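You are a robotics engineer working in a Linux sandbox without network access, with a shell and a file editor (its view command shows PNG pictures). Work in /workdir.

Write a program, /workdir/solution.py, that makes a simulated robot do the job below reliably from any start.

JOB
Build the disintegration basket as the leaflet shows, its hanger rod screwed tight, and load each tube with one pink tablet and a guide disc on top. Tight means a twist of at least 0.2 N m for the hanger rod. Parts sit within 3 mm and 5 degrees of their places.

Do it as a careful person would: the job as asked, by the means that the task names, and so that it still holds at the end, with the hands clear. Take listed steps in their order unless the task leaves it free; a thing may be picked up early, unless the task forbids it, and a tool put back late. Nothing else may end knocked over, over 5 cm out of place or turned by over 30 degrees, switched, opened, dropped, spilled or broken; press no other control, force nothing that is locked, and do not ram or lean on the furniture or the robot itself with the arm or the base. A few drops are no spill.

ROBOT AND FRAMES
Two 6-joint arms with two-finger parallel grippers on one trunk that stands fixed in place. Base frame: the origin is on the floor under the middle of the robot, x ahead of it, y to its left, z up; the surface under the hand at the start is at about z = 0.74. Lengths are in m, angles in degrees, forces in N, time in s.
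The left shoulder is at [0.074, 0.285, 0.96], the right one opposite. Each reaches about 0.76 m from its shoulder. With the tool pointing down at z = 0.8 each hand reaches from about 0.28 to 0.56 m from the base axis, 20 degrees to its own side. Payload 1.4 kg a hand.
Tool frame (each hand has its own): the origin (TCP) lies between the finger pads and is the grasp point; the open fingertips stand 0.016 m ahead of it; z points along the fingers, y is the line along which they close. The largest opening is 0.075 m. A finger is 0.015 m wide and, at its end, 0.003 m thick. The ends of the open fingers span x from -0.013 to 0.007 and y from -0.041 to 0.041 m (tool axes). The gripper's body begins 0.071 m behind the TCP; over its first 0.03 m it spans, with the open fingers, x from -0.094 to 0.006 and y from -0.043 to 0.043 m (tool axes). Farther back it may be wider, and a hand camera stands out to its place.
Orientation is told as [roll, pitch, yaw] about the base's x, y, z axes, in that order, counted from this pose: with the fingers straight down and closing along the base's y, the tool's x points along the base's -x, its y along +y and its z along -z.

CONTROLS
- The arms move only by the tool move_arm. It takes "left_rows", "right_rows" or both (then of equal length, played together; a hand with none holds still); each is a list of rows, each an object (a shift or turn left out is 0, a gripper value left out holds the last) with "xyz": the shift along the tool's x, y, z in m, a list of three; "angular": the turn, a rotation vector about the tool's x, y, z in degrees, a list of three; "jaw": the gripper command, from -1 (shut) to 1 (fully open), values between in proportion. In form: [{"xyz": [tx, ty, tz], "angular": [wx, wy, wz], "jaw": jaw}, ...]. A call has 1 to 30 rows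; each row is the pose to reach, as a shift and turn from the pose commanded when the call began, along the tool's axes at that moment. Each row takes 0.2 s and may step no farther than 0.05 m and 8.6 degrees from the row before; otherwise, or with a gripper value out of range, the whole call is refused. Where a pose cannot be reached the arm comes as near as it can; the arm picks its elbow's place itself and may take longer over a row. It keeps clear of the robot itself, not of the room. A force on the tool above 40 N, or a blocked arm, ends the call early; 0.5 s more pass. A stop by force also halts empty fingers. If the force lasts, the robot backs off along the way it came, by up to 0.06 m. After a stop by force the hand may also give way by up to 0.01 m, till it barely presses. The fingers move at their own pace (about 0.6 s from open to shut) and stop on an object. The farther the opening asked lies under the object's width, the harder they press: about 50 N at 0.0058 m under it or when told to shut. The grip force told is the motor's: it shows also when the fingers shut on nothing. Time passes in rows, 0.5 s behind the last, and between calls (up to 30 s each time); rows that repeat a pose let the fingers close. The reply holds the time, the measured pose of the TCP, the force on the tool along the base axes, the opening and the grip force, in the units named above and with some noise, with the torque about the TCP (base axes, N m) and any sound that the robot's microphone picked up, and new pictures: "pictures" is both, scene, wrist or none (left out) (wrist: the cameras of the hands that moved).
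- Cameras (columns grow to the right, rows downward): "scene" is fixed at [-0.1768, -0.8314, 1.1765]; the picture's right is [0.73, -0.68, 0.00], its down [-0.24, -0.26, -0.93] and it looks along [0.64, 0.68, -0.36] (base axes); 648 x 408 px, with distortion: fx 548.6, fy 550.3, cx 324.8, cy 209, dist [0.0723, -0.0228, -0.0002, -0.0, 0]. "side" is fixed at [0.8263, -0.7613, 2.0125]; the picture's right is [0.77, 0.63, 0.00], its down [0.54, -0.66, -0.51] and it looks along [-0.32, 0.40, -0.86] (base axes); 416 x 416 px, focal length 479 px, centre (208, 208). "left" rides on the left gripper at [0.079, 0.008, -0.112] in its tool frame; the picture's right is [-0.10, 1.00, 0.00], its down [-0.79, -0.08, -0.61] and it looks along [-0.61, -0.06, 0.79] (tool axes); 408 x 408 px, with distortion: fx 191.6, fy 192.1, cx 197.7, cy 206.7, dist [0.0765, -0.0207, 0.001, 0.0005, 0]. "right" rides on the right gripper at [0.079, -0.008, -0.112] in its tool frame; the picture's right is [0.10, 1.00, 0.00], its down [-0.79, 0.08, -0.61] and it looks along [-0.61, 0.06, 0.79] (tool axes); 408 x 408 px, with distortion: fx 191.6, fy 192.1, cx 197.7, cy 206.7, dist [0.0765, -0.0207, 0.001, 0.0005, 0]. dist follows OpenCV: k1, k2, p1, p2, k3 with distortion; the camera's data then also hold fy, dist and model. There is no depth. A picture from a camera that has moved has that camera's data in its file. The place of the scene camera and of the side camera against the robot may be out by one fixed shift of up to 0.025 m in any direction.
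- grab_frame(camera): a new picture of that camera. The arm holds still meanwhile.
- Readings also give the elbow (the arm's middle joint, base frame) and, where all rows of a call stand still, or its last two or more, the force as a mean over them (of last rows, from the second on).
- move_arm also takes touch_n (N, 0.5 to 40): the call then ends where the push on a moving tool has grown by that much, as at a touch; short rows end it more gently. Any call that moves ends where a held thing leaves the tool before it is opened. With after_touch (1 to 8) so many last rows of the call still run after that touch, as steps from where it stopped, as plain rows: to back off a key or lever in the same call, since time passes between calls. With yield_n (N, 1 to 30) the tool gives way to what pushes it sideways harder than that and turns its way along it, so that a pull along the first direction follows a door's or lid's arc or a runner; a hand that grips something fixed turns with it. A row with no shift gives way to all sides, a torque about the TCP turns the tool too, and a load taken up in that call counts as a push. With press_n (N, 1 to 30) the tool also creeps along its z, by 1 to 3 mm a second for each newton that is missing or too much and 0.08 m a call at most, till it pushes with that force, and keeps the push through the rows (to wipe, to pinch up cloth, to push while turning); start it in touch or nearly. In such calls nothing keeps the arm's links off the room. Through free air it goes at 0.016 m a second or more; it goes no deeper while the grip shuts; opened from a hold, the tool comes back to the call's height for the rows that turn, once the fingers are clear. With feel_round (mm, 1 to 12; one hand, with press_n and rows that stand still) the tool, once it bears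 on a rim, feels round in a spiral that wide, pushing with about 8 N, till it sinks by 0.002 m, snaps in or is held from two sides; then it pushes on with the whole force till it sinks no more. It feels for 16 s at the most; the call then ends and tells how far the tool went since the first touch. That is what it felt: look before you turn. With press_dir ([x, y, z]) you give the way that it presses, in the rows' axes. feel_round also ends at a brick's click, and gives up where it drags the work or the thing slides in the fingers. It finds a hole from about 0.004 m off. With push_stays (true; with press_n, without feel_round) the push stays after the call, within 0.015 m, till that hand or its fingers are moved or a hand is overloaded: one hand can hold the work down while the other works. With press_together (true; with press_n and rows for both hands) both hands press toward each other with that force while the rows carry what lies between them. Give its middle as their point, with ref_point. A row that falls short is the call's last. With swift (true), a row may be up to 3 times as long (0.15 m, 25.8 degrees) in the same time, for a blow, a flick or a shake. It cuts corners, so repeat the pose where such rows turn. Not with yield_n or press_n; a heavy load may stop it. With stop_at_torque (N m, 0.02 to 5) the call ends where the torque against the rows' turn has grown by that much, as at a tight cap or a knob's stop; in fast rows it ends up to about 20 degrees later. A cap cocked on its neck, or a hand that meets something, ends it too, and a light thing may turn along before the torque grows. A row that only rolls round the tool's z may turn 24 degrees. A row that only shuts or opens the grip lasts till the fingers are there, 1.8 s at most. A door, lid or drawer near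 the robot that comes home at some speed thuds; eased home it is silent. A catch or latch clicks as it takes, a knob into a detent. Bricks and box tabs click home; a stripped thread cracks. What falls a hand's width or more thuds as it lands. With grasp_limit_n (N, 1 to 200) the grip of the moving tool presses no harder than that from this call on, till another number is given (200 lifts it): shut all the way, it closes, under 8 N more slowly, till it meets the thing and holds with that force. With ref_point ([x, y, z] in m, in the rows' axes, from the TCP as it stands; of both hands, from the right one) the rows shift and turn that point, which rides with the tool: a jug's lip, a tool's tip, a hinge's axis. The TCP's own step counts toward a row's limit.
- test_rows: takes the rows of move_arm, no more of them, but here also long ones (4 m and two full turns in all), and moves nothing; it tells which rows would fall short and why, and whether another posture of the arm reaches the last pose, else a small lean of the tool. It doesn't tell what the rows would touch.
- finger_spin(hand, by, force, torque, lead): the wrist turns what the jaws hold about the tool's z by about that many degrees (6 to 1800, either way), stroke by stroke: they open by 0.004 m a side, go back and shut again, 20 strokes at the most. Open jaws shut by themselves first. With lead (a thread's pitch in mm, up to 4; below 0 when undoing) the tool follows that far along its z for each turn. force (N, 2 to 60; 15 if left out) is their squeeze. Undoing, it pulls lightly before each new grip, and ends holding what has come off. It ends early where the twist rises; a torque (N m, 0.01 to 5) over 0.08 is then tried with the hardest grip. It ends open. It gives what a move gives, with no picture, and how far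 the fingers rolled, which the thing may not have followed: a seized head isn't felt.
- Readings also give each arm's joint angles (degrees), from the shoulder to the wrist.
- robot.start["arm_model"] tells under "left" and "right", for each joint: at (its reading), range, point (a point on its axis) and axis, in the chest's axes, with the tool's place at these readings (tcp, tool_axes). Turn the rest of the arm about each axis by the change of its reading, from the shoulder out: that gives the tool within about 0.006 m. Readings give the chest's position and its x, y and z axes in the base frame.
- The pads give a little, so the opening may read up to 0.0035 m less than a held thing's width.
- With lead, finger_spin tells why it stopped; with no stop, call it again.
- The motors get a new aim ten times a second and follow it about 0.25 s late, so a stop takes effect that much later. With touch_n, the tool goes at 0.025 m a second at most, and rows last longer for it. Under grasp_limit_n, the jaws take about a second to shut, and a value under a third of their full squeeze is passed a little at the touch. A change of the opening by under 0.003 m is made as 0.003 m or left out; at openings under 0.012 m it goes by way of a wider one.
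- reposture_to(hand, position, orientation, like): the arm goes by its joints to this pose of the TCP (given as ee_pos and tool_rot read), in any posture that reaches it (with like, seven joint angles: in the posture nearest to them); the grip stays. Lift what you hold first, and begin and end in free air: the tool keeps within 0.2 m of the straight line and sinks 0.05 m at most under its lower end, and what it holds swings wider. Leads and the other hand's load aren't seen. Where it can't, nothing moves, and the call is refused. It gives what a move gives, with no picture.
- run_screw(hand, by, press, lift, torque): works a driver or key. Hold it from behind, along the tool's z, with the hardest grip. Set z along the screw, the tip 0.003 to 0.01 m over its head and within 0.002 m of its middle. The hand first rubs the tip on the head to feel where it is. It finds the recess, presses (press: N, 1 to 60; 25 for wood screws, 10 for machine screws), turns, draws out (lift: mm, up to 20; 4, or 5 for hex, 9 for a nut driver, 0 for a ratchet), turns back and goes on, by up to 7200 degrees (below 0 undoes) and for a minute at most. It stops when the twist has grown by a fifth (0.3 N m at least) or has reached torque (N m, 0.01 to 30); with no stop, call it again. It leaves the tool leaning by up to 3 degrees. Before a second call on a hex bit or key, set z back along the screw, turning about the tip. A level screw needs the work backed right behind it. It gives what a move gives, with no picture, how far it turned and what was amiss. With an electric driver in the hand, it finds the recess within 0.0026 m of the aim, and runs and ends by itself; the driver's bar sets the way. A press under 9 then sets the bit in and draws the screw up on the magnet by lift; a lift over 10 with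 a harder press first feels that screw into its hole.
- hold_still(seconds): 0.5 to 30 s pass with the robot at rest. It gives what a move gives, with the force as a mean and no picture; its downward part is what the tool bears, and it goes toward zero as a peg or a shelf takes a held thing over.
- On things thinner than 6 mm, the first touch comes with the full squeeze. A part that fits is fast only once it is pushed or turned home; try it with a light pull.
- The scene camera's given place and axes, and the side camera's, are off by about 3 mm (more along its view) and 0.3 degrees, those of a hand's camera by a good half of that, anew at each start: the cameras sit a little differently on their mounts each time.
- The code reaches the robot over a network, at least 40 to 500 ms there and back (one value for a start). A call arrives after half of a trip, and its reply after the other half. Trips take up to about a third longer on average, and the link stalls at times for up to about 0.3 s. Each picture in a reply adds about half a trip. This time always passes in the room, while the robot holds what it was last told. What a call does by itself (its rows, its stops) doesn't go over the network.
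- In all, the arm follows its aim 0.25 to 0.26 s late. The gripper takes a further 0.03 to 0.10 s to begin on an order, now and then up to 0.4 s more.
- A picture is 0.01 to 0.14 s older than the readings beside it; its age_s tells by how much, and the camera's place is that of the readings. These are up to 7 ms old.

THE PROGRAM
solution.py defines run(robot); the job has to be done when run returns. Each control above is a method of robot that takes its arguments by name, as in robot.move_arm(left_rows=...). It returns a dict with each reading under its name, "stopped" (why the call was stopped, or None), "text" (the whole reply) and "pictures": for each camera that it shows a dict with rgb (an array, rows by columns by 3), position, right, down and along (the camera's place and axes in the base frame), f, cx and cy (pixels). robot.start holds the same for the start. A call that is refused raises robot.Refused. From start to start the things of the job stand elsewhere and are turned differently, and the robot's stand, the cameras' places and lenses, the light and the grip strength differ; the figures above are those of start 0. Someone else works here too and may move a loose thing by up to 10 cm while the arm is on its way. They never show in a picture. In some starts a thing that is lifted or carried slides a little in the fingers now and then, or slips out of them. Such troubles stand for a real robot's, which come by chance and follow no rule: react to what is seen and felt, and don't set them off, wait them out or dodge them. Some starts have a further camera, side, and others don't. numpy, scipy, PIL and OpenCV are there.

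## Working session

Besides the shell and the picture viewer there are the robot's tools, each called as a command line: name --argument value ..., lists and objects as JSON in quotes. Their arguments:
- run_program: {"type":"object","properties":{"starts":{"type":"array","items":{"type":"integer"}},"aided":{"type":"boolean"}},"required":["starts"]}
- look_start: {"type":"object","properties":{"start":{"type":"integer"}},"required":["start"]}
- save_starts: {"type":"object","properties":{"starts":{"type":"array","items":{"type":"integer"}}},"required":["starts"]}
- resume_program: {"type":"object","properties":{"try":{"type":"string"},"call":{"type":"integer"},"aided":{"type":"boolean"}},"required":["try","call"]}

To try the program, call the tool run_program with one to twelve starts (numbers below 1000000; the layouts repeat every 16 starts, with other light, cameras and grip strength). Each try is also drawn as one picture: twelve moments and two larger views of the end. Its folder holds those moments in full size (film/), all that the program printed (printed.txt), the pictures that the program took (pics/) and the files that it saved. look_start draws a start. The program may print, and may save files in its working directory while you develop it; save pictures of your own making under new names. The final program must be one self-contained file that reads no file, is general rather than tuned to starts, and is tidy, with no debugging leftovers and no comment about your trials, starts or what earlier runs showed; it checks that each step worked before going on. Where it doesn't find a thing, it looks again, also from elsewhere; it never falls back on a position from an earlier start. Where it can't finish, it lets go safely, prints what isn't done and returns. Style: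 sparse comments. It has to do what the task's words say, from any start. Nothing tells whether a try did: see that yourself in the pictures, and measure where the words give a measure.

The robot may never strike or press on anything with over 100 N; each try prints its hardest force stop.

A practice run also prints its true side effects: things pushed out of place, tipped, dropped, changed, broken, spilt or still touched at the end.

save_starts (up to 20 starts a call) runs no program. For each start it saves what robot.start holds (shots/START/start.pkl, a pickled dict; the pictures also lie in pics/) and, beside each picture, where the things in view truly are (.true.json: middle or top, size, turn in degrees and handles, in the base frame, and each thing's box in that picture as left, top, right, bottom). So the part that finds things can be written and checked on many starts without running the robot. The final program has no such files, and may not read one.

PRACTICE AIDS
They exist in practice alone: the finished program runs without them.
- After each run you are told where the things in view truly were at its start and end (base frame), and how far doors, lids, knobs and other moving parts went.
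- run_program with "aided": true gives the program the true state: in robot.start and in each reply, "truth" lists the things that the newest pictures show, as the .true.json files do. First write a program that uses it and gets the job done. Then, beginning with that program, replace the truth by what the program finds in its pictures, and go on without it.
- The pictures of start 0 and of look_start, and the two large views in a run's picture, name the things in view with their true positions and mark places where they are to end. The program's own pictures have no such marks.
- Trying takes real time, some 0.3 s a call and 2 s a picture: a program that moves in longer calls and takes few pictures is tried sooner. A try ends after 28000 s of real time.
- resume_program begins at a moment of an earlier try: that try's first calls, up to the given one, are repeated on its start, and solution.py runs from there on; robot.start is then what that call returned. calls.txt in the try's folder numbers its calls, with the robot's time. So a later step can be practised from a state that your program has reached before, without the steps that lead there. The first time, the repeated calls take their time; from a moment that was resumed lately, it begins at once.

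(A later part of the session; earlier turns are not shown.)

```bash
cd /workdir && wc -l src/*.py && cat build.py && cat src/p1_base.py src/p2_view.py
```

```text
    71 src/dev.py
   188 src/p1_base.py
   300 src/p2_view.py
   196 src/p3_arm.py
    85 src/p4_calib.py
   200 src/p5_find.py
   231 src/p6_plan.py
   197 src/p7_site.py
   158 src/p8_hand.py
   309 src/p9_job.py
     8 src/x_1.py
    20 src/x_2.py
    36 src/x_3.py
    36 src/x_4.py
    21 src/x_5.py
    39 src/x_cal.py
     8 src/x_rod.py
    20 src/x_survey.py
    10 src/z_run.py
  2133 total
import sys,glob,re,base64
# build.py final | dev [x_name] [run:call]
parts=sorted(glob.glob('src/p[0-9]*.py'))
final=sys.argv[1]=='final'
extra=['src/z_run.py'] if final else ['src/dev.py']+['src/'+a+'.py' for a in sys.argv[1:] if a.startswith('x_')]
s=''.join(open(f).read() for f in parts+extra)
if final: s=''.join(l for l in s.splitlines(True) if not l.rstrip().endswith('#D'))
for a in sys.argv[1:]:
    if ':' in a:
        r,c=a.split(':');f=glob.glob(f'runs/{r}*/st{c}.pkl')[-1]
        s+=f'\nRESUME = ({c}, {base64.b64encode(open(f,"rb").read())!r})\n'
open('solution.py','w').write(s)
compile(s,'solution.py','exec')
"""Builds the disintegration basket and loads its tubes, guided by the two hand cameras.

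Poses are 4x4 matrices in the base frame, lengths in metres, angles in radians.
"""
import itertools
from contextlib import suppress
from functools import cached_property
from types import SimpleNamespace

import cv2
import numpy as np
from scipy import ndimage
from scipy.optimize import least_squares
from scipy.spatial.transform import Rotation

DEG = np.pi / 180
MM = 1e-3
X, Y, Z = 0, 1, 2

TABLE = 0.74
PLATE_R, HOLE_RING = 48 * MM, 31 * MM
PLATE_Z = TABLE + 26 * MM
POCKET_DEPTH, RECESS_DEPTH = 6 * MM, 4.5 * MM
TUBE_R, TUBE_LEN = 13 * MM, 77.5 * MM
LID_THICK, HUB_R, HUB_HEIGHT = 9 * MM, 12.3 * MM, 15 * MM
TABLET_R, TABLET_THICK = 6 * MM, 6 * MM
DISC_R, DISC_THICK = 10.35 * MM, 9.5 * MM
ROD_R, ROD_LEN, KNOB_R, KNOB_HEIGHT, BUTTON_HEIGHT = 6 * MM, 85 * MM, 13 * MM, 15.5 * MM, 18 * MM
HOLDER, DISC_RACK = (60 * MM, 60 * MM, 40 * MM), (270 * MM, 110 * MM, 6 * MM)
RAIL_OFFSET = 30 * MM
LID_TOP = TUBE_LEN - POCKET_DEPTH - RECESS_DEPTH + LID_THICK
HUB_TOP = LID_TOP + HUB_HEIGHT
HOLE_ANGLES = (90 + 60 * np.arange(6)) * DEG
HOLES = HOLE_RING * np.c_[np.cos(HOLE_ANGLES), np.sin(HOLE_ANGLES), np.zeros(6)]
BORES = np.array([[0, 0, 4.75], [6, 0, 4.75], [0, 6, 4.75], [-6, 0, 4.75], [0, -6, 4.75]]) * MM


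class Setback(Exception):
    """A step did not work out; it may be tried again."""


# ---------------------------------------------------------------- geometry

def rot(axis, angle):
    i, j = (axis + 1) % 3, (axis + 2) % 3
    T = np.tile(np.eye(4), np.shape(angle) + (1, 1))
    T[..., i, i] = T[..., j, j] = np.cos(angle)
    T[..., j, i] = np.sin(angle)
    T[..., i, j] = -np.sin(angle)
    return T


def at(p):
    T = np.tile(np.eye(4), np.shape(p)[:-1] + (1, 1))
    T[..., :3, 3] = p
    return T


def shift(x=0., y=0., z=0.):
    return at(np.stack(np.broadcast_arrays(x, y, z), -1))


def twist(v):
    """Pose from a shift and a rotation vector."""
    v = np.asarray(v, float)
    T = at(v[..., :3])
    T[..., :3, :3] = Rotation.from_rotvec(v[..., 3:]).as_matrix()
    return T


def untwist(T):
    return np.concatenate([T[..., :3, 3], Rotation.from_matrix(T[..., :3, :3]).as_rotvec()], -1)


def carry(T, points):
    return points @ np.swapaxes(T[..., :3, :3], -1, -2) + T[..., None, :3, 3]


def norm(v):
    return np.linalg.norm(v, axis=-1)


def unit(v):
    return v / norm(v)[..., None]


def wrap(angle, period=2 * np.pi):
    return (angle + period / 2) % period - period / 2


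def bearing(v):
    return np.arctan2(v[..., 1], v[..., 0])


def is_upright(pose):
    return abs(pose[2, 2]) > 0.9


def grid(*axes):
    return [a.ravel() for a in np.meshgrid(*axes, indexing='ij')]


inv = np.linalg.inv
DOWN = np.diag([-1., 1., -1., 1.])


def facing(yaw, lean):
    """Tool orientation with the fingers leaning from straight down toward the direction yaw."""
    return rot(Z, yaw) @ rot(Y, -lean) @ DOWN


# ---------------------------------------------------------------- the arms

UPPER_ARM, FOREARM, ELBOW_BEND, WRIST = 0.264, 0.2523, 0.24, 0.0742
WRIST_TO_TCP = np.array([0.044, 0, 0.1664])
JOINT_LOW = np.array([-148, -88, 2, -88, -88, -118]) * DEG
JOINT_HIGH = np.array([148, 118, 175, 88, 88, 118]) * DEG
MAX_OPENING = 75 * MM
CAMERA_MOUNT = {
    'left': shift(0.079, 0.0078, -0.113) @ rot(Z, 95.59 * DEG) @ rot(X, -37.74 * DEG),
    'right': shift(0.0793, -0.0082, -0.1116) @ rot(Z, 84.41 * DEG) @ rot(X, -37.72 * DEG)}


def link_frames(q):
    q = np.moveaxis(q, -1, 0)
    elbow = rot(Z, q[0]) @ shift(x=0.02) @ rot(Y, q[1]) @ shift(z=UPPER_ARM)
    forearm = elbow @ rot(Y, q[2] - ELBOW_BEND) @ shift(z=FOREARM)
    wrist = forearm @ rot(Y, q[3] + ELBOW_BEND) @ shift(z=WRIST)
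    return elbow, forearm, wrist, wrist @ rot(X, q[4]) @ rot(Z, q[5]) @ at(WRIST_TO_TCP)


def forward(q):
    """Tool poses in the frame of the arm's root."""
    return link_frames(q)[-1]


def inverse(T):
    """Joint angles for tool poses; NaN where the arm is too short."""
    w = T[..., :3, 3] - T[..., :3, :3] @ WRIST_TO_TCP
    swing = bearing(w)
    M = rot(Z, -swing) @ T
    dip = np.arctan2(M[..., 0, 2], M[..., 2, 2]) % (2 * np.pi)
    N = rot(Y, -dip) @ M
    r = norm(w[..., :2]) - 0.02 - WRIST * np.sin(dip)
    z = w[..., 2] - WRIST * np.cos(dip)
    c = (r * r + z * z - UPPER_ARM ** 2 - FOREARM ** 2) / (2 * UPPER_ARM * FOREARM)
    bend = np.arccos(np.where(abs(c) <= 1, c, np.nan))
    shoulder = np.arctan2(r, z) - np.arctan2(FOREARM * np.sin(bend), UPPER_ARM + FOREARM * np.cos(bend))
    elbow = bend + ELBOW_BEND
    return np.stack([swing, shoulder, elbow, dip - shoulder - elbow,
                     np.arctan2(-N[..., 1, 2], N[..., 2, 2]), np.arctan2(-N[..., 0, 1], N[..., 0, 0])], -1)


def sag(q):
    """How far the shoulder and the wrist give under the arm's own weight."""
    dip = q[..., 1:4].sum(-1)
    out = np.zeros(np.shape(q))
    out[..., 1] = (0.2 + 0.35 * np.sin(q[..., 1])) * DEG
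    out[..., 3] = 0.55 * np.sin(dip) * DEG
    out[..., 4] = 0.34 * np.cos(dip) * np.sin(q[..., 4]) * DEG
    return out


def finger_points():
    """Surface points of one finger; y counts outward from its pad."""
    points = []
    for z in (16, 13, 10, 6, 2, -3, -9, -16, -25, -36, -50, -64, -78):
        back = np.interp(z, (-50, -14, 10, 16), (-94, -38, -13, -7))
        thick = np.interp(z, (-55, -19, -10, 0, 16), (29, 10.3, 6.8, 4.7, 3))
        xs = np.linspace(back, 7.5, int((7.5 - back) / (5 if z > -5 else 11)) + 2)
        points += [(x, y, z) for x in xs for y in (0, thick)]
    return np.array(points) * MM


def palm_balls():
    """Balls (x, y, z, radius) round the gripper's body and its camera."""
    balls = [(x, y, z, 12) for x in (-84, -64, -44, -24, -4) for y in (-36, -12, 12, 36) for z in (-80, -96)]
    balls += [(-44, 0, z, 34) for z in (-120, -145, -170)]
    balls += [(x, 0, -125, 9) for x in (0, 20, 40, 60)] + [(87, y, -122, 16) for y in (-8, 8)]
    return np.array(balls, float) * MM


FINGER, PALM = finger_points(), palm_balls()


def hand_balls(opening):
    finger = np.c_[FINGER + [0, opening / 2, 0], np.zeros(len(FINGER))]
    return np.vstack([finger, finger * [1, -1, 1, 1], PALM])


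# ---------------------------------------------------------------- pictures

def sample(image, uv, mode=cv2.INTER_LINEAR):
    uv = np.asarray(uv, np.float32)
    flat = uv.reshape(-1, uv.shape[-2], 2)
    values = cv2.remap(image, flat, None, mode, borderMode=cv2.BORDER_REPLICATE)
    return values.reshape(uv.shape[:-1] + image.shape[2:])


def is_teal(rgb):
    r, g, b = np.moveaxis(cv2.blur(rgb, (3, 3)), -1, 0)
    return (r < 0.6 * g) & (g > 0.52 * b) & (g < 1.05 * b) & (b > 0.2 * np.median(b))


def is_blue(colour):
    return (colour[..., 2] > 1.45 * colour[..., 1]) & (colour[..., 2] > 0.8)


class View:
    """One picture of a hand camera. Its pose follows the arm's calibration."""

    def __init__(self, arm, picture):
        self.arm, self.opening = arm, arm.opening
        self.rgb = picture['rgb'].astype(np.float32)
        self.focal = np.array([picture['f'], picture.get('fy', picture['f'])])
        self.centre = np.array([picture['cx'], picture['cy']])
        self.dist = np.array(picture.get('dist', np.zeros(5)), float)
        given = at(picture['position'])
        given[:3, :3] = Rotation.from_matrix(np.transpose([picture[k] for k in ('right', 'down', 'along')])).as_matrix()
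        self.reading = inverse(at(-arm.told_root) @ given @ inv(CAMERA_MOUNT[arm.side]))
        self.reading[0] -= arm.slack
        self.update()
        self.open_sky = self.not_hidden_by_hand()

    @cached_property
    def colour(self):
        """The picture with the bench top as (1, 1, 1)."""
        some = cv2.blur(self.rgb, (3, 3))[20:260:3, ::3][self.open_sky[20:260:3, ::3] > 0] + 0.01
        relative = some / self.arm.bench_colour
        hue = np.ptp(relative, axis=1) / relative.mean(1)
        return self.rgb / np.median(some[hue <= max(0.15, np.quantile(hue, 0.2))], 0)

    @cached_property
    def grey(self):
        return self.colour.mean(2)

    @property
    def relief(self):
        """The same, for edges that may be bright on either side."""
        return self.grey

    @cached_property
    def green(self):
        """The tint of the glass: on grey it looks green, on the blue rack pale. NaN where it cannot be told."""
        colour = cv2.GaussianBlur(self.colour, (0, 0), 0.8)
        green = colour @ np.float32([-0.5, 1, -0.5])
        blue = cv2.morphologyEx(is_blue(colour).astype(np.uint8), cv2.MORPH_CLOSE, np.ones((25, 25), np.uint8))
        unclear = cv2.dilate(blue | is_teal(self.colour), np.ones((7, 7), np.uint8)) > 0
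        level = np.clip(128 + 400 * np.where(unclear, 0, green), 0, 255).astype(np.uint8)
        green = np.where(unclear, np.nan, green - (cv2.medianBlur(level, 91) - np.float32(127.5)) / 400)
        rack = cv2.erode(blue, np.ones((5, 5), np.uint8)) > 0
        if rack.any():
            pale = colour[rack, 0] / (colour[rack, 2] + 0.01)
            green[rack] = 0.3 * (pale - np.median(pale))
        return green

    @cached_property
    def pink(self):
        return self.colour @ np.float32([1, -1, 0])

    def update(self):
        self.tool = self.arm.pose(self.arm.to_true(self.reading))
        self.pose = self.tool @ self.arm.mount
        self.eye = self.pose[:3, 3]

    def image_of(self, local):
        x, y = np.moveaxis(local[..., :2] / np.maximum(local[..., 2:], 0.3 * norm(local)[..., None]), -1, 0)
        k1, k2, p1, p2 = self.dist[:4]
        r = x * x + y * y
        gain = 1 + k1 * np.minimum(r, 2.5) + k2 * np.minimum(r, 2.5) ** 2
        return np.stack([x * gain + 2 * p1 * x * y + p2 * (r + 2 * x * x),
                         y * gain + p1 * (r + 2 * y * y) + 2 * p2 * x * y], -1) * self.focal + self.centre

    def pixel(self, points):
        return self.image_of((points - self.eye) @ self.pose[:3, :3])

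    def ray(self, uv):
        K = np.array([[self.focal[0], 0, self.centre[0]], [0, self.focal[1], self.centre[1]], [0, 0, 1]])
        flat = cv2.undistortPoints(np.array(uv, float).reshape(-1, 1, 2), K, self.dist)[:, 0]
        return unit(np.c_[flat, np.ones(len(flat))] @ self.pose[:3, :3].T).reshape(np.shape(uv)[:-1] + (3,))

    def at_height(self, uv, z):
        d = self.ray(uv)
        return self.eye + d * ((z - self.eye[2]) / np.minimum(d[..., 2], -0.02))[..., None]

    def not_hidden_by_hand(self):
        mask = np.zeros(self.rgb.shape[:2], np.uint8)
        mask[2:-2, 2:-2] = 1
        finger = FINGER + [0, self.opening / 2, 0]
        body = np.transpose(grid((-0.094, 0.008), (-0.052, 0.052), (-0.058, -0.15)))
        parts = [finger[(finger[:, 2] >= low) & (finger[:, 2] <= high)] * [1, side, 1]
                 for side in (-1, 1) for low, high in ((-0.017, 1), (-1, -0.015))]
        for part in parts + [body]:
            uv = self.image_of(carry(inv(self.arm.mount), part))
            cv2.fillConvexPoly(mask, cv2.convexHull(uv.round().astype(np.int32)), 0)
        return cv2.erode(mask, np.ones((5, 5), np.uint8))

    def shows(self, points):
        return sample(self.open_sky, self.pixel(np.atleast_2d(points)), cv2.INTER_NEAREST) > 0

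    def plan(self, image, xs, ys, z):
        """The picture laid onto a level plane, and where that plane is in view."""
        uv = self.pixel(np.stack(np.broadcast_arrays(xs[:, None], ys[None, :], z), -1))
        return sample(image, uv), sample(self.open_sky, uv, cv2.INTER_NEAREST) > 0


# ---------------------------------------------------------------- fitting outlines to pictures

FAINTEST = {'grey': 0.025, 'relief': 0.035, 'green': 0.012, 'pink': 0.05}


def circle(centre, radius, count, eye):
    """Points, tangents and outward normals of a level circle, and which points face the eye."""
    a = (np.arange(count) + 0.5) * 2 * np.pi / count
    out = np.c_[np.cos(a), np.sin(a), 0 * a]
    points = np.asarray(centre) + radius * out
    return points, np.cross([0, 0, 1.], out), out, ((eye - points) * out).sum(1) > 0


def outline(*pieces):
    """Joins pieces (points, tangents, directions to the darker side, which of them to keep)."""
    return [np.concatenate([piece[k][piece[3]] for piece in pieces]) for k in range(3)]


def behind_post(points, eye, centre, radius, low, high):
    """Which points an upright cylinder hides from the eye."""
    heights = np.linspace(low, high, 8)[:, None]
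    t = np.clip((heights - points[:, 2]) / (eye[2] - points[:, 2]), 0, 1)[..., None]
    crossing = points + t * (eye - points)
    return ((norm(crossing[..., :2] - centre[:2]) < radius) & (t[..., 0] > 0)).any(0)


def find_edges(view, channel, T, points, tangents, darker, reach):
    """Searches across each point of an outline for a step in a channel, or a bright line if it has no dark side."""
    image = getattr(view, channel)
    uv, along, across = (view.pixel(carry(T, points + 1e-4 * d)) for d in (0, tangents, darker))
    along = unit(along - uv + 1e-12)
    normal = along[:, ::-1] * [-1, 1]
    normal *= np.where(((across - uv) * normal).sum(1) < 0, -1, 1)[:, None]
    steps = np.arange(-reach - 2, reach + 2.01, 0.5)
    line = uv[:, None] + normal[:, None] * steps[:, None]
    profile = sum(sample(image, line + k * along[:, None], cv2.INTER_CUBIC) for k in (-0.8, 0, 0.8)) / 3
    known = ~np.isnan(profile[:, len(steps) // 2])
    ridge = profile[:, 4:-4] - (profile[:, :-8] + profile[:, 8:]) / 2
    response = np.where(norm(darker)[:, None] > 0, profile[:, 3:-5] - profile[:, 5:-3], ridge / 2)
    response = np.nan_to_num(abs(response) if channel == 'relief' else response)
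    before, here, after = response[:, :-2], response[:, 1:-1], response[:, 2:]
    steps = steps[5:-5]
    peaks = np.where((here >= before) & (here > after), here, 0)
    best = np.arange(len(uv)), (peaks * np.exp(-0.5 * (steps / reach) ** 2)).argmax(1)
    offset = steps[best[1]] + (before - after)[best] / (4 * np.minimum((before - 2 * here + after)[best], -1e-6))
    seen = known & (sample(view.open_sky, uv, cv2.INTER_NEAREST) > 0)
    found = seen & (peaks[best] > FAINTEST[channel])
    return SimpleNamespace(view=view, points=points[found], uv=(uv + normal * offset[:, None])[found], normal=normal[found],
                           is_step=(norm(darker[found]) > 0) & (channel != 'relief'), sought=seen.sum())


class Fit:
    """The pose of an outline that best matches some pictures, held near a guess by slack (in its own axes)."""

    GLOW = 0.3  # pixels by which bright faces may look larger than they are

    def __init__(self, views, shape, guess, slack, reaches=(4, 3, 2, 1.5)):
        slack = np.diag(slack) if np.ndim(slack) == 1 else slack
        x = np.zeros(7)
        probes = np.vstack([np.zeros(6), np.eye(6) * 1e-5])
        for reach in reaches:
            T = guess @ twist(slack @ x[:6])
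            edges = [find_edges(view, channel, T, *lines, reach) for view in views
                     for channel, lines in shape(carry(inv(T), view.eye[None])[0]).items()]
            glow = self.GLOW * np.concatenate([e.is_step for e in edges])
            for _ in range(3):
                T = guess @ twist(slack @ x[:6] + probes)
                errors = np.hstack([((e.view.pixel(carry(T, e.points)) - e.uv) * e.normal).sum(-1) for e in edges])
                miss = errors[0] + glow * x[6]
                slope = np.vstack([slack.T @ (errors[1:] - errors[0]) * 1e5, glow])
                weighted = slope / (1 + (miss / (0.25 * reach)) ** 2) / 0.6 ** 2
                information = weighted @ slope.T + np.eye(7)
                x -= np.linalg.solve(information, weighted @ miss + x)
        self.pose = guess @ twist(slack @ x[:6])
        self.place = self.pose[:3, 3]
        self.spread = slack @ inv(information)[:6, :6] @ slack.T
        self.edges, self.miss = edges, miss  #D
        self.count = int((abs(miss) < 0.7).sum())
        self.quality = self.count / max(sum(e.sought for e in edges), 1)


def slack(across, up, tilt, spin):
    return [across * MM, across * MM, up * MM, tilt * DEG, tilt * DEG, spin * DEG]


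def slack_about(frame, amounts):
    """Slack along and about the axes of a frame that is given in the fitted thing's own."""
    return untwist(frame @ twist(np.diag(amounts) * 1e-3) @ inv(frame)).T * 1e3


def hole_rims(eye, near_radius, far_radius, far_drop, holes=HOLES):
    for centre in holes:
        points, tangents, out, near = circle(centre, near_radius, 24, eye)
        points[~near] = centre + far_radius * out[~near] - [0, 0, far_drop]
        yield points, tangents, -out, np.ones(24, bool)


def base_shape(eye, open_holes=HOLES):
    """The lower plate on its stand, about the middle of the plate's top."""
    points, tangents, out, near = circle((0, 0, 0), PLATE_R, 72, eye)
    points[near, 2] = -6.4 * MM
    pieces = [(points, tangents, out, np.ones(72, bool)), *hole_rims(eye, 13.95 * MM, 13.4 * MM, 1 * MM, open_holes)]
    for x, y in itertools.product((-63 * MM, 63 * MM), repeat=2):
        pieces.append(circle((x, y, -14.7 * MM), 4 * MM, 10, eye)[:3] + (np.ones(10, bool),))
    return {'grey': outline(*pieces)}


def lid_shape(eye):
    """The top plate, about the middle of its flat top."""
    pieces = [circle((0, 0, 0), PLATE_R, 72, eye)[:3] + (np.ones(72, bool),)]
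    pieces += hole_rims(eye, 11.7 * MM, 10.7 * MM, 1.5 * MM)
    seen = [~behind_post(piece[0], eye, np.zeros(3), HUB_R + MM, 0, HUB_HEIGHT) for piece in pieces]
    return {'grey': outline(*[piece[:3] + (keep,) for piece, keep in zip(pieces, seen)])}


def cylinder_pieces(eye, radius, low, high, count):
    """The silhouette of a cylinder along z."""
    for z, end_in_view in ((low, eye[2] < low), (high, eye[2] > high)):
        points, tangents, out, near = circle((0, 0, z), radius, count, eye)
        yield points, tangents, unit(out + [0, 0, 1 if z == high else -1]), near != end_in_view
    zs = np.linspace(low, high, int(count * (high - low) / (2 * np.pi * radius)) + 3)[1:-1]
    for side in (-1, 1):
        angle = bearing(eye) + side * np.arccos(min(radius / norm(eye[:2]), 1))
        out = np.tile([np.cos(angle), np.sin(angle), 0], (len(zs), 1))
        yield radius * out + np.outer(zs, [0, 0, 1]), 0 * out + [0, 0, 1], out, np.full(len(zs), norm(eye[:2]) > 1.3 * radius)


def box_shape(size):
    """The silhouette of a dark box."""
    def shape(eye):
        half, pieces = np.array(size) / 2, []
        for axis, a, b in itertools.product(range(3), (-1, 1), (-1, 1)):
            i, j = (axis + 1) % 3, (axis + 2) % 3
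            points = np.zeros((min(int(size[axis] / 0.005), 16), 3))
            points[:, axis] = np.linspace(-0.88, 0.88, len(points)) * half[axis]
            points[:, i], points[:, j] = a * half[i], b * half[j]
            inward = 0 * points - a * np.eye(3)[i] - b * np.eye(3)[j]
            on_outline = (a * eye[i] > half[i]) != (b * eye[j] > half[j])
            pieces.append((points, 0 * points + np.eye(3)[axis], inward, np.full(len(points), on_outline)))
        return {'grey': outline(*pieces)}
    return shape


def rim_shape(eye, heights=(TUBE_LEN / 2,)):
    """The bright cut end of a tube."""
    rings = [circle((0, 0, z), 12 * MM, 24, eye) for z in heights]
    return {'grey': outline(*[(points, tangents, 0 * out, np.ones(24, bool)) for points, tangents, out, _ in rings])}


def tube_shape(eye):
    return {'green': outline(*cylinder_pieces(eye, TUBE_R, -TUBE_LEN / 2, TUBE_LEN / 2, 16)),
            **rim_shape(eye, (-TUBE_LEN / 2, TUBE_LEN / 2))}


def tablet_shape(eye):
    return {'pink': outline(*cylinder_pieces(eye, TABLET_R, -TABLET_THICK / 2, TABLET_THICK / 2, 20))}


def rod_shape(eye):
    shaft = list(cylinder_pieces(eye, ROD_R, -ROD_LEN, -KNOB_R * eye[2] / norm(eye[:2]) - 2 * MM, 24))
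    return {'relief': outline(*cylinder_pieces(eye, KNOB_R, 0, KNOB_HEIGHT, 28), shaft[0], *shaft[2:])}


def disc_shape(eye):
    return {'grey': outline(circle((0, 0, DISC_THICK / 2), DISC_R, 28, eye)[:3] + (np.ones(28, bool),))}


def match_bores(view, guess, slack):
    """The pose of a disc, from the five dark bores in its top, and how clearly they show."""
    lines = np.ones((1, 7)), np.ones((5, 1)), np.eye(5), np.eye(5)[::-1]
    light = np.minimum.reduce([cv2.morphologyEx(view.grey, cv2.MORPH_CLOSE, np.uint8(line)) for line in lines])
    spots = cv2.GaussianBlur(1 - view.grey / (light + 0.01), (0, 0), 0.6)
    random = np.random.default_rng(0)
    x, spins = random.normal(size=(30000, 6)), random.uniform(0, np.pi / 2, 30000)
    for spread in (0.25, 0.15, 0.08, 0.04, 0.02, 0):
        poses = guess @ twist(x @ slack.T) @ rot(Z, spins)
        darkness = np.maximum(sample(spots, view.pixel(carry(poses, BORES)), cv2.INTER_CUBIC), 0)
        best = np.argsort(0.001 * norm(x) ** 2 - np.sqrt(darkness).mean(1))[:300]
        pose, clearness = poses[best[0]], np.sort(darkness[best[0]])[1]
        x = np.repeat(x[best], 15, 0) + spread * random.normal(size=(4500, 6))
        spins = np.repeat(spins[best], 15) + 0.4 * spread * random.normal(size=4500)
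    return pose, clearness
```

```bash
cd /workdir && cat src/p3_arm.py
```

```text
# ---------------------------------------------------------------- moving

RUN_UP = np.array([0.8, 0, 0, 0, 0.8, 0.8]) * DEG
SWING_PLAY = 0.3 * DEG
STIFFNESS = np.array([80, 80, 80, 40, 10, 10])
MOST_LEAD = np.repeat([16 * MM, 4 * DEG], 3)


def straight(start, end, step):
    """Poses along a straight line, without its start."""
    move = untwist(inv(start) @ end)
    count = int(max(norm(move[:3]) / step, norm(move[3:]) / (170 * DEG * step))) + 1
    return start @ twist(move * np.linspace(0, 1, count + 1)[1:, None])


class Arm:
    """An arm whose true joint angles are its readings plus offsets that the camera finds."""

    def __init__(self, robot, side):
        self.robot, self.side = robot, side
        self.outward = 1 if side == 'left' else -1
        self.told_root = np.array(robot.start['chest position']) + [0.06, 0.3 * self.outward, 0]
        self.root, self.offset, self.mount = at(self.told_root), np.zeros(6), CAMERA_MOUNT[side]
        self.reading, self.slack = np.zeros(6), 0.
        self.take(robot.start)
        self.aim, self.lead = self.reading, np.zeros(6)
        self.hold, self.held = None, None
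        self.bench_colour = np.ones(3, np.float32)

    def take(self, reply):
        self.reply = reply
        roll, pitch, yaw = np.array(reply[self.side + '_tool_rot']) * DEG
        read = at(reply[self.side + '_ee_pos'] - self.told_root) @ rot(Z, yaw) @ rot(Y, pitch) @ rot(X, roll) @ DOWN
        before, self.reading = self.reading, inverse(read)
        if np.isnan(self.reading).any():
            self.reading[1:4] = np.array(reply[self.side + '_joint angles'])[[1, 3, 4]] * DEG
        self.slack = np.clip(self.slack + self.reading[0] - before[0], 0, SWING_PLAY)
        self.opening = reply[self.side + '_width']

    def to_true(self, reading):
        return reading + self.offset + sag(reading)

    def to_reading(self, q):
        return q - self.offset - sag(q - self.offset)

    @property
    def joints(self):
        return self.to_true(self.reading) - [self.slack, 0, 0, 0, 0, 0]

    @property
    def tool(self):
        return self.pose(self.joints)

    def pose(self, q):
        return self.root @ forward(q)

    def solve(self, T, margin=3 * DEG):
        """True joint angles for tool poses, NaN where out of reach."""
        q = inverse(inv(self.root) @ T)
        read = self.to_reading(q)
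        fine = ((read > JOINT_LOW + margin) & (read < JOINT_HIGH - margin)).all(-1) & (read[..., 2] > ELBOW_BEND + margin)
        return np.where(fine[..., None], q, np.nan)

    def reaches(self, T, margin=3 * DEG):
        return ~np.isnan(self.solve(T, margin)[..., 0])

    def station(self, swing, radius, height, lean):
        """The joint angles that hold the hand at this radius from the arm's root, swung inward by so many degrees."""
        foot = at(self.root[:3, 3] * [1, 1, 0]) @ rot(Z, -self.outward * swing * DEG)
        return self.solve(foot @ shift(radius, 0, height) @ facing(0, lean * DEG))

    def play(self, aims, opening=None, pace=0.04, look=False, **options):
        """Runs through joint aims, at least one row each. A stop is left in self.stopped."""
        path = [self.aim]
        for q in aims:
            fine = forward(np.linspace(path[-1], q, 13))
            steps = untwist(inv(fine[:-1]) @ fine[1:])
            count = int(12 * max(norm(steps[:, :3]).max() / pace, norm(steps[:, 3:]).max() / (190 * DEG * pace))) + 1
            path += list(np.linspace(path[-1], q, count + 1)[1:])
        jaw = {} if opening is None else {'jaw': float(np.clip(2 * opening / MAX_OPENING - 1, -1, 1))}
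        for first in range(1, len(path), 20):
            part = np.array(path[first:first + 20])
            moves = untwist(inv(forward(self.aim)) @ forward(part))
            rows = [{'xyz': m[:3].tolist(), 'angular': (m[3:] / DEG).tolist(), **jaw} for m in moves]
            if look and first + 20 >= len(path):
                options['pictures'] = 'wrist'
            self.take(self.robot.move_arm(**{self.side + '_rows': rows}, **options))
            self.stopped = self.reply['stopped'] or next((key for key in self.reply if 'out of reach' in key), None)
            self.aim = self.reading if self.stopped else part[-1]
            if self.stopped:
                break

    def look(self):
        pictures = self.reply.get('pictures') or {}
        if self.side not in pictures:
            pictures = self.robot.grab_frame(camera=self.side)['pictures']
        return View(self, pictures[self.side])

    def travel(self, waypoints, **options):
        """Goes through true joint angles. The joints that bear no weight end from one side, so that their play lies alike."""
        *aims, goal = self.to_reading(np.array(waypoints))
        ending = [goal + RUN_UP] * 2 + [goal + RUN_UP / 2, goal, goal]
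        self.play(aims + ending, **options)
        if abs(self.reading - goal).max() > 1.5 * DEG and not self.stopped:
            self.aim = self.reading  # a stop has left the motors with another aim than was sent
            self.play(ending, **options)
        self.slack = 0.
        self.take_lead()

    def take_lead(self):
        """Aims ahead from now on by what the hand now falls short."""
        self.lead = -self.miss(self.pose(self.to_true(self.aim)))
        self.lead[3:] *= norm(self.lead[3:]) > 0.7 * DEG

    @property
    def load(self):
        """Balls round what the hand holds, in the tool's frame."""
        return np.pad(carry(self.hold, self.held.kind.balls[:, :3]), ((0, 0), (0, 1))) if self.held else np.zeros((0, 4))

    def foot(self, tool):
        """The foot of what the hand holds, or else the TCP, for a tool pose."""
        return (tool @ self.hold @ shift(z=self.held.kind.bottom) if self.held else tool)[..., :3, 3]

    def miss(self, tool):
        """How far the foot is shifted, and the hand turned, from where this tool pose has them."""
        return np.r_[self.foot(self.tool) - self.foot(tool), untwist(self.tool @ inv(tool))[3:]]

    def glide(self, tools, pace=0.012, **options):
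        """Goes straight through near poses, aiming ahead by what friction and load held back in the last free moves."""
        feet = self.foot(tools)
        ends = [self.pose(self.to_true(self.aim)), *(at(feet) @ twist(self.lead) @ at(-feet) @ tools)]
        path = self.to_reading(self.solve(np.vstack([straight(a, b, 0.85 * pace) for a, b in zip(ends, ends[1:])]), -2 * DEG))
        if np.isnan(path).any():
            raise Setback('out of reach')
        self.play([*path, path[-1]], pace=pace, **options)
        print('   glide', self.miss(tools[-1]) / ([MM] * 3 + [DEG] * 3), 'lead', self.lead / ([MM] * 3 + [DEG] * 3), round(self.slack / DEG, 2), self.reply[self.side + '_wrist_force'], self.stopped or '')  #D

    def push(self, *tools):
        """A short move that may be in touch with something."""
        self.glide(np.array(tools))
        self.check()

    def check(self):
        if self.stopped:
            raise Setback(f'the {self.side} arm was stopped: {self.stopped}')

    def creep(self, *tools):
        """A short move through free air, which teaches how far to aim ahead."""
        self.push(*tools)
        miss = self.miss(tools[-1])
        swing = np.cross([0, 0, 1], self.tool[:3, 3] - self.root[:3, 3])
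        aside = miss[:3] @ unit(swing)
        play = (SWING_PLAY * (aside < 0) - self.slack) * (abs(aside) > 0.4 * MM)
        step = np.r_[play * swing - miss[:3], -miss[3:] * (norm(miss[3:]) > 0.7 * DEG)]
        self.lead = np.clip(self.lead + 0.75 * step, -MOST_LEAD, MOST_LEAD)

    def settle(self, tool, within=0.6 * MM, tries=8, height_within=2 * MM):
        """Comes down to a pose again and again until it is met; friction then acts as in the descent that follows."""
        for _ in range(tries):
            miss = self.miss(tool)
            if norm(miss[:2]) < within and abs(miss[2]) < height_within:
                return
            self.creep(*shift(z=np.array([11, 7, 4, 2, 0.8, 0]) * MM) @ tool)

    def pressing(self, depth):
        """The shift of the aim that makes the soft joints press straight down."""
        q = self.joints
        motion = (self.foot(self.pose(q + 1e-5 * np.eye(6))) - self.foot(self.pose(q))) * 1e5
        give = motion.T @ (motion[:, 2] / STIFFNESS)
        return at(-depth * give / give[2])

    def sink(self, tool, depths, most):
        """Goes down under a pose by steps, until it is held up by more than most; it then presses and does not slide."""
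        held_up = 0.
        for step, depth in zip(np.diff(depths, prepend=0), depths):
            held_up = (held_up + min(step, 3 * MM)) * (held_up > 1.2 * MM)
            self.push(self.pressing(held_up) @ shift(z=held_up - depth) @ tool)
            held_up = self.miss(tool)[2] + depth
            if held_up > most:
                break

    def stir(self, tool, radii):
        """Circles round a pose, an eighth of a turn for each radius, and ends in the middle."""
        self.push(*[rot(Z, k * 45 * DEG) @ shift(radius) @ rot(Z, -k * 45 * DEG) @ tool for k, radius in enumerate(radii)], tool)

    def descend(self, tool, heights):
        for height in heights:
            self.creep(shift(z=height) @ tool)

    def rise(self, height):
        self.push(shift(z=height + 4 * MM) @ self.tool)

    def jaws(self, opening, rows=3, **options):
        self.play([self.aim] * rows, opening, **options)
```

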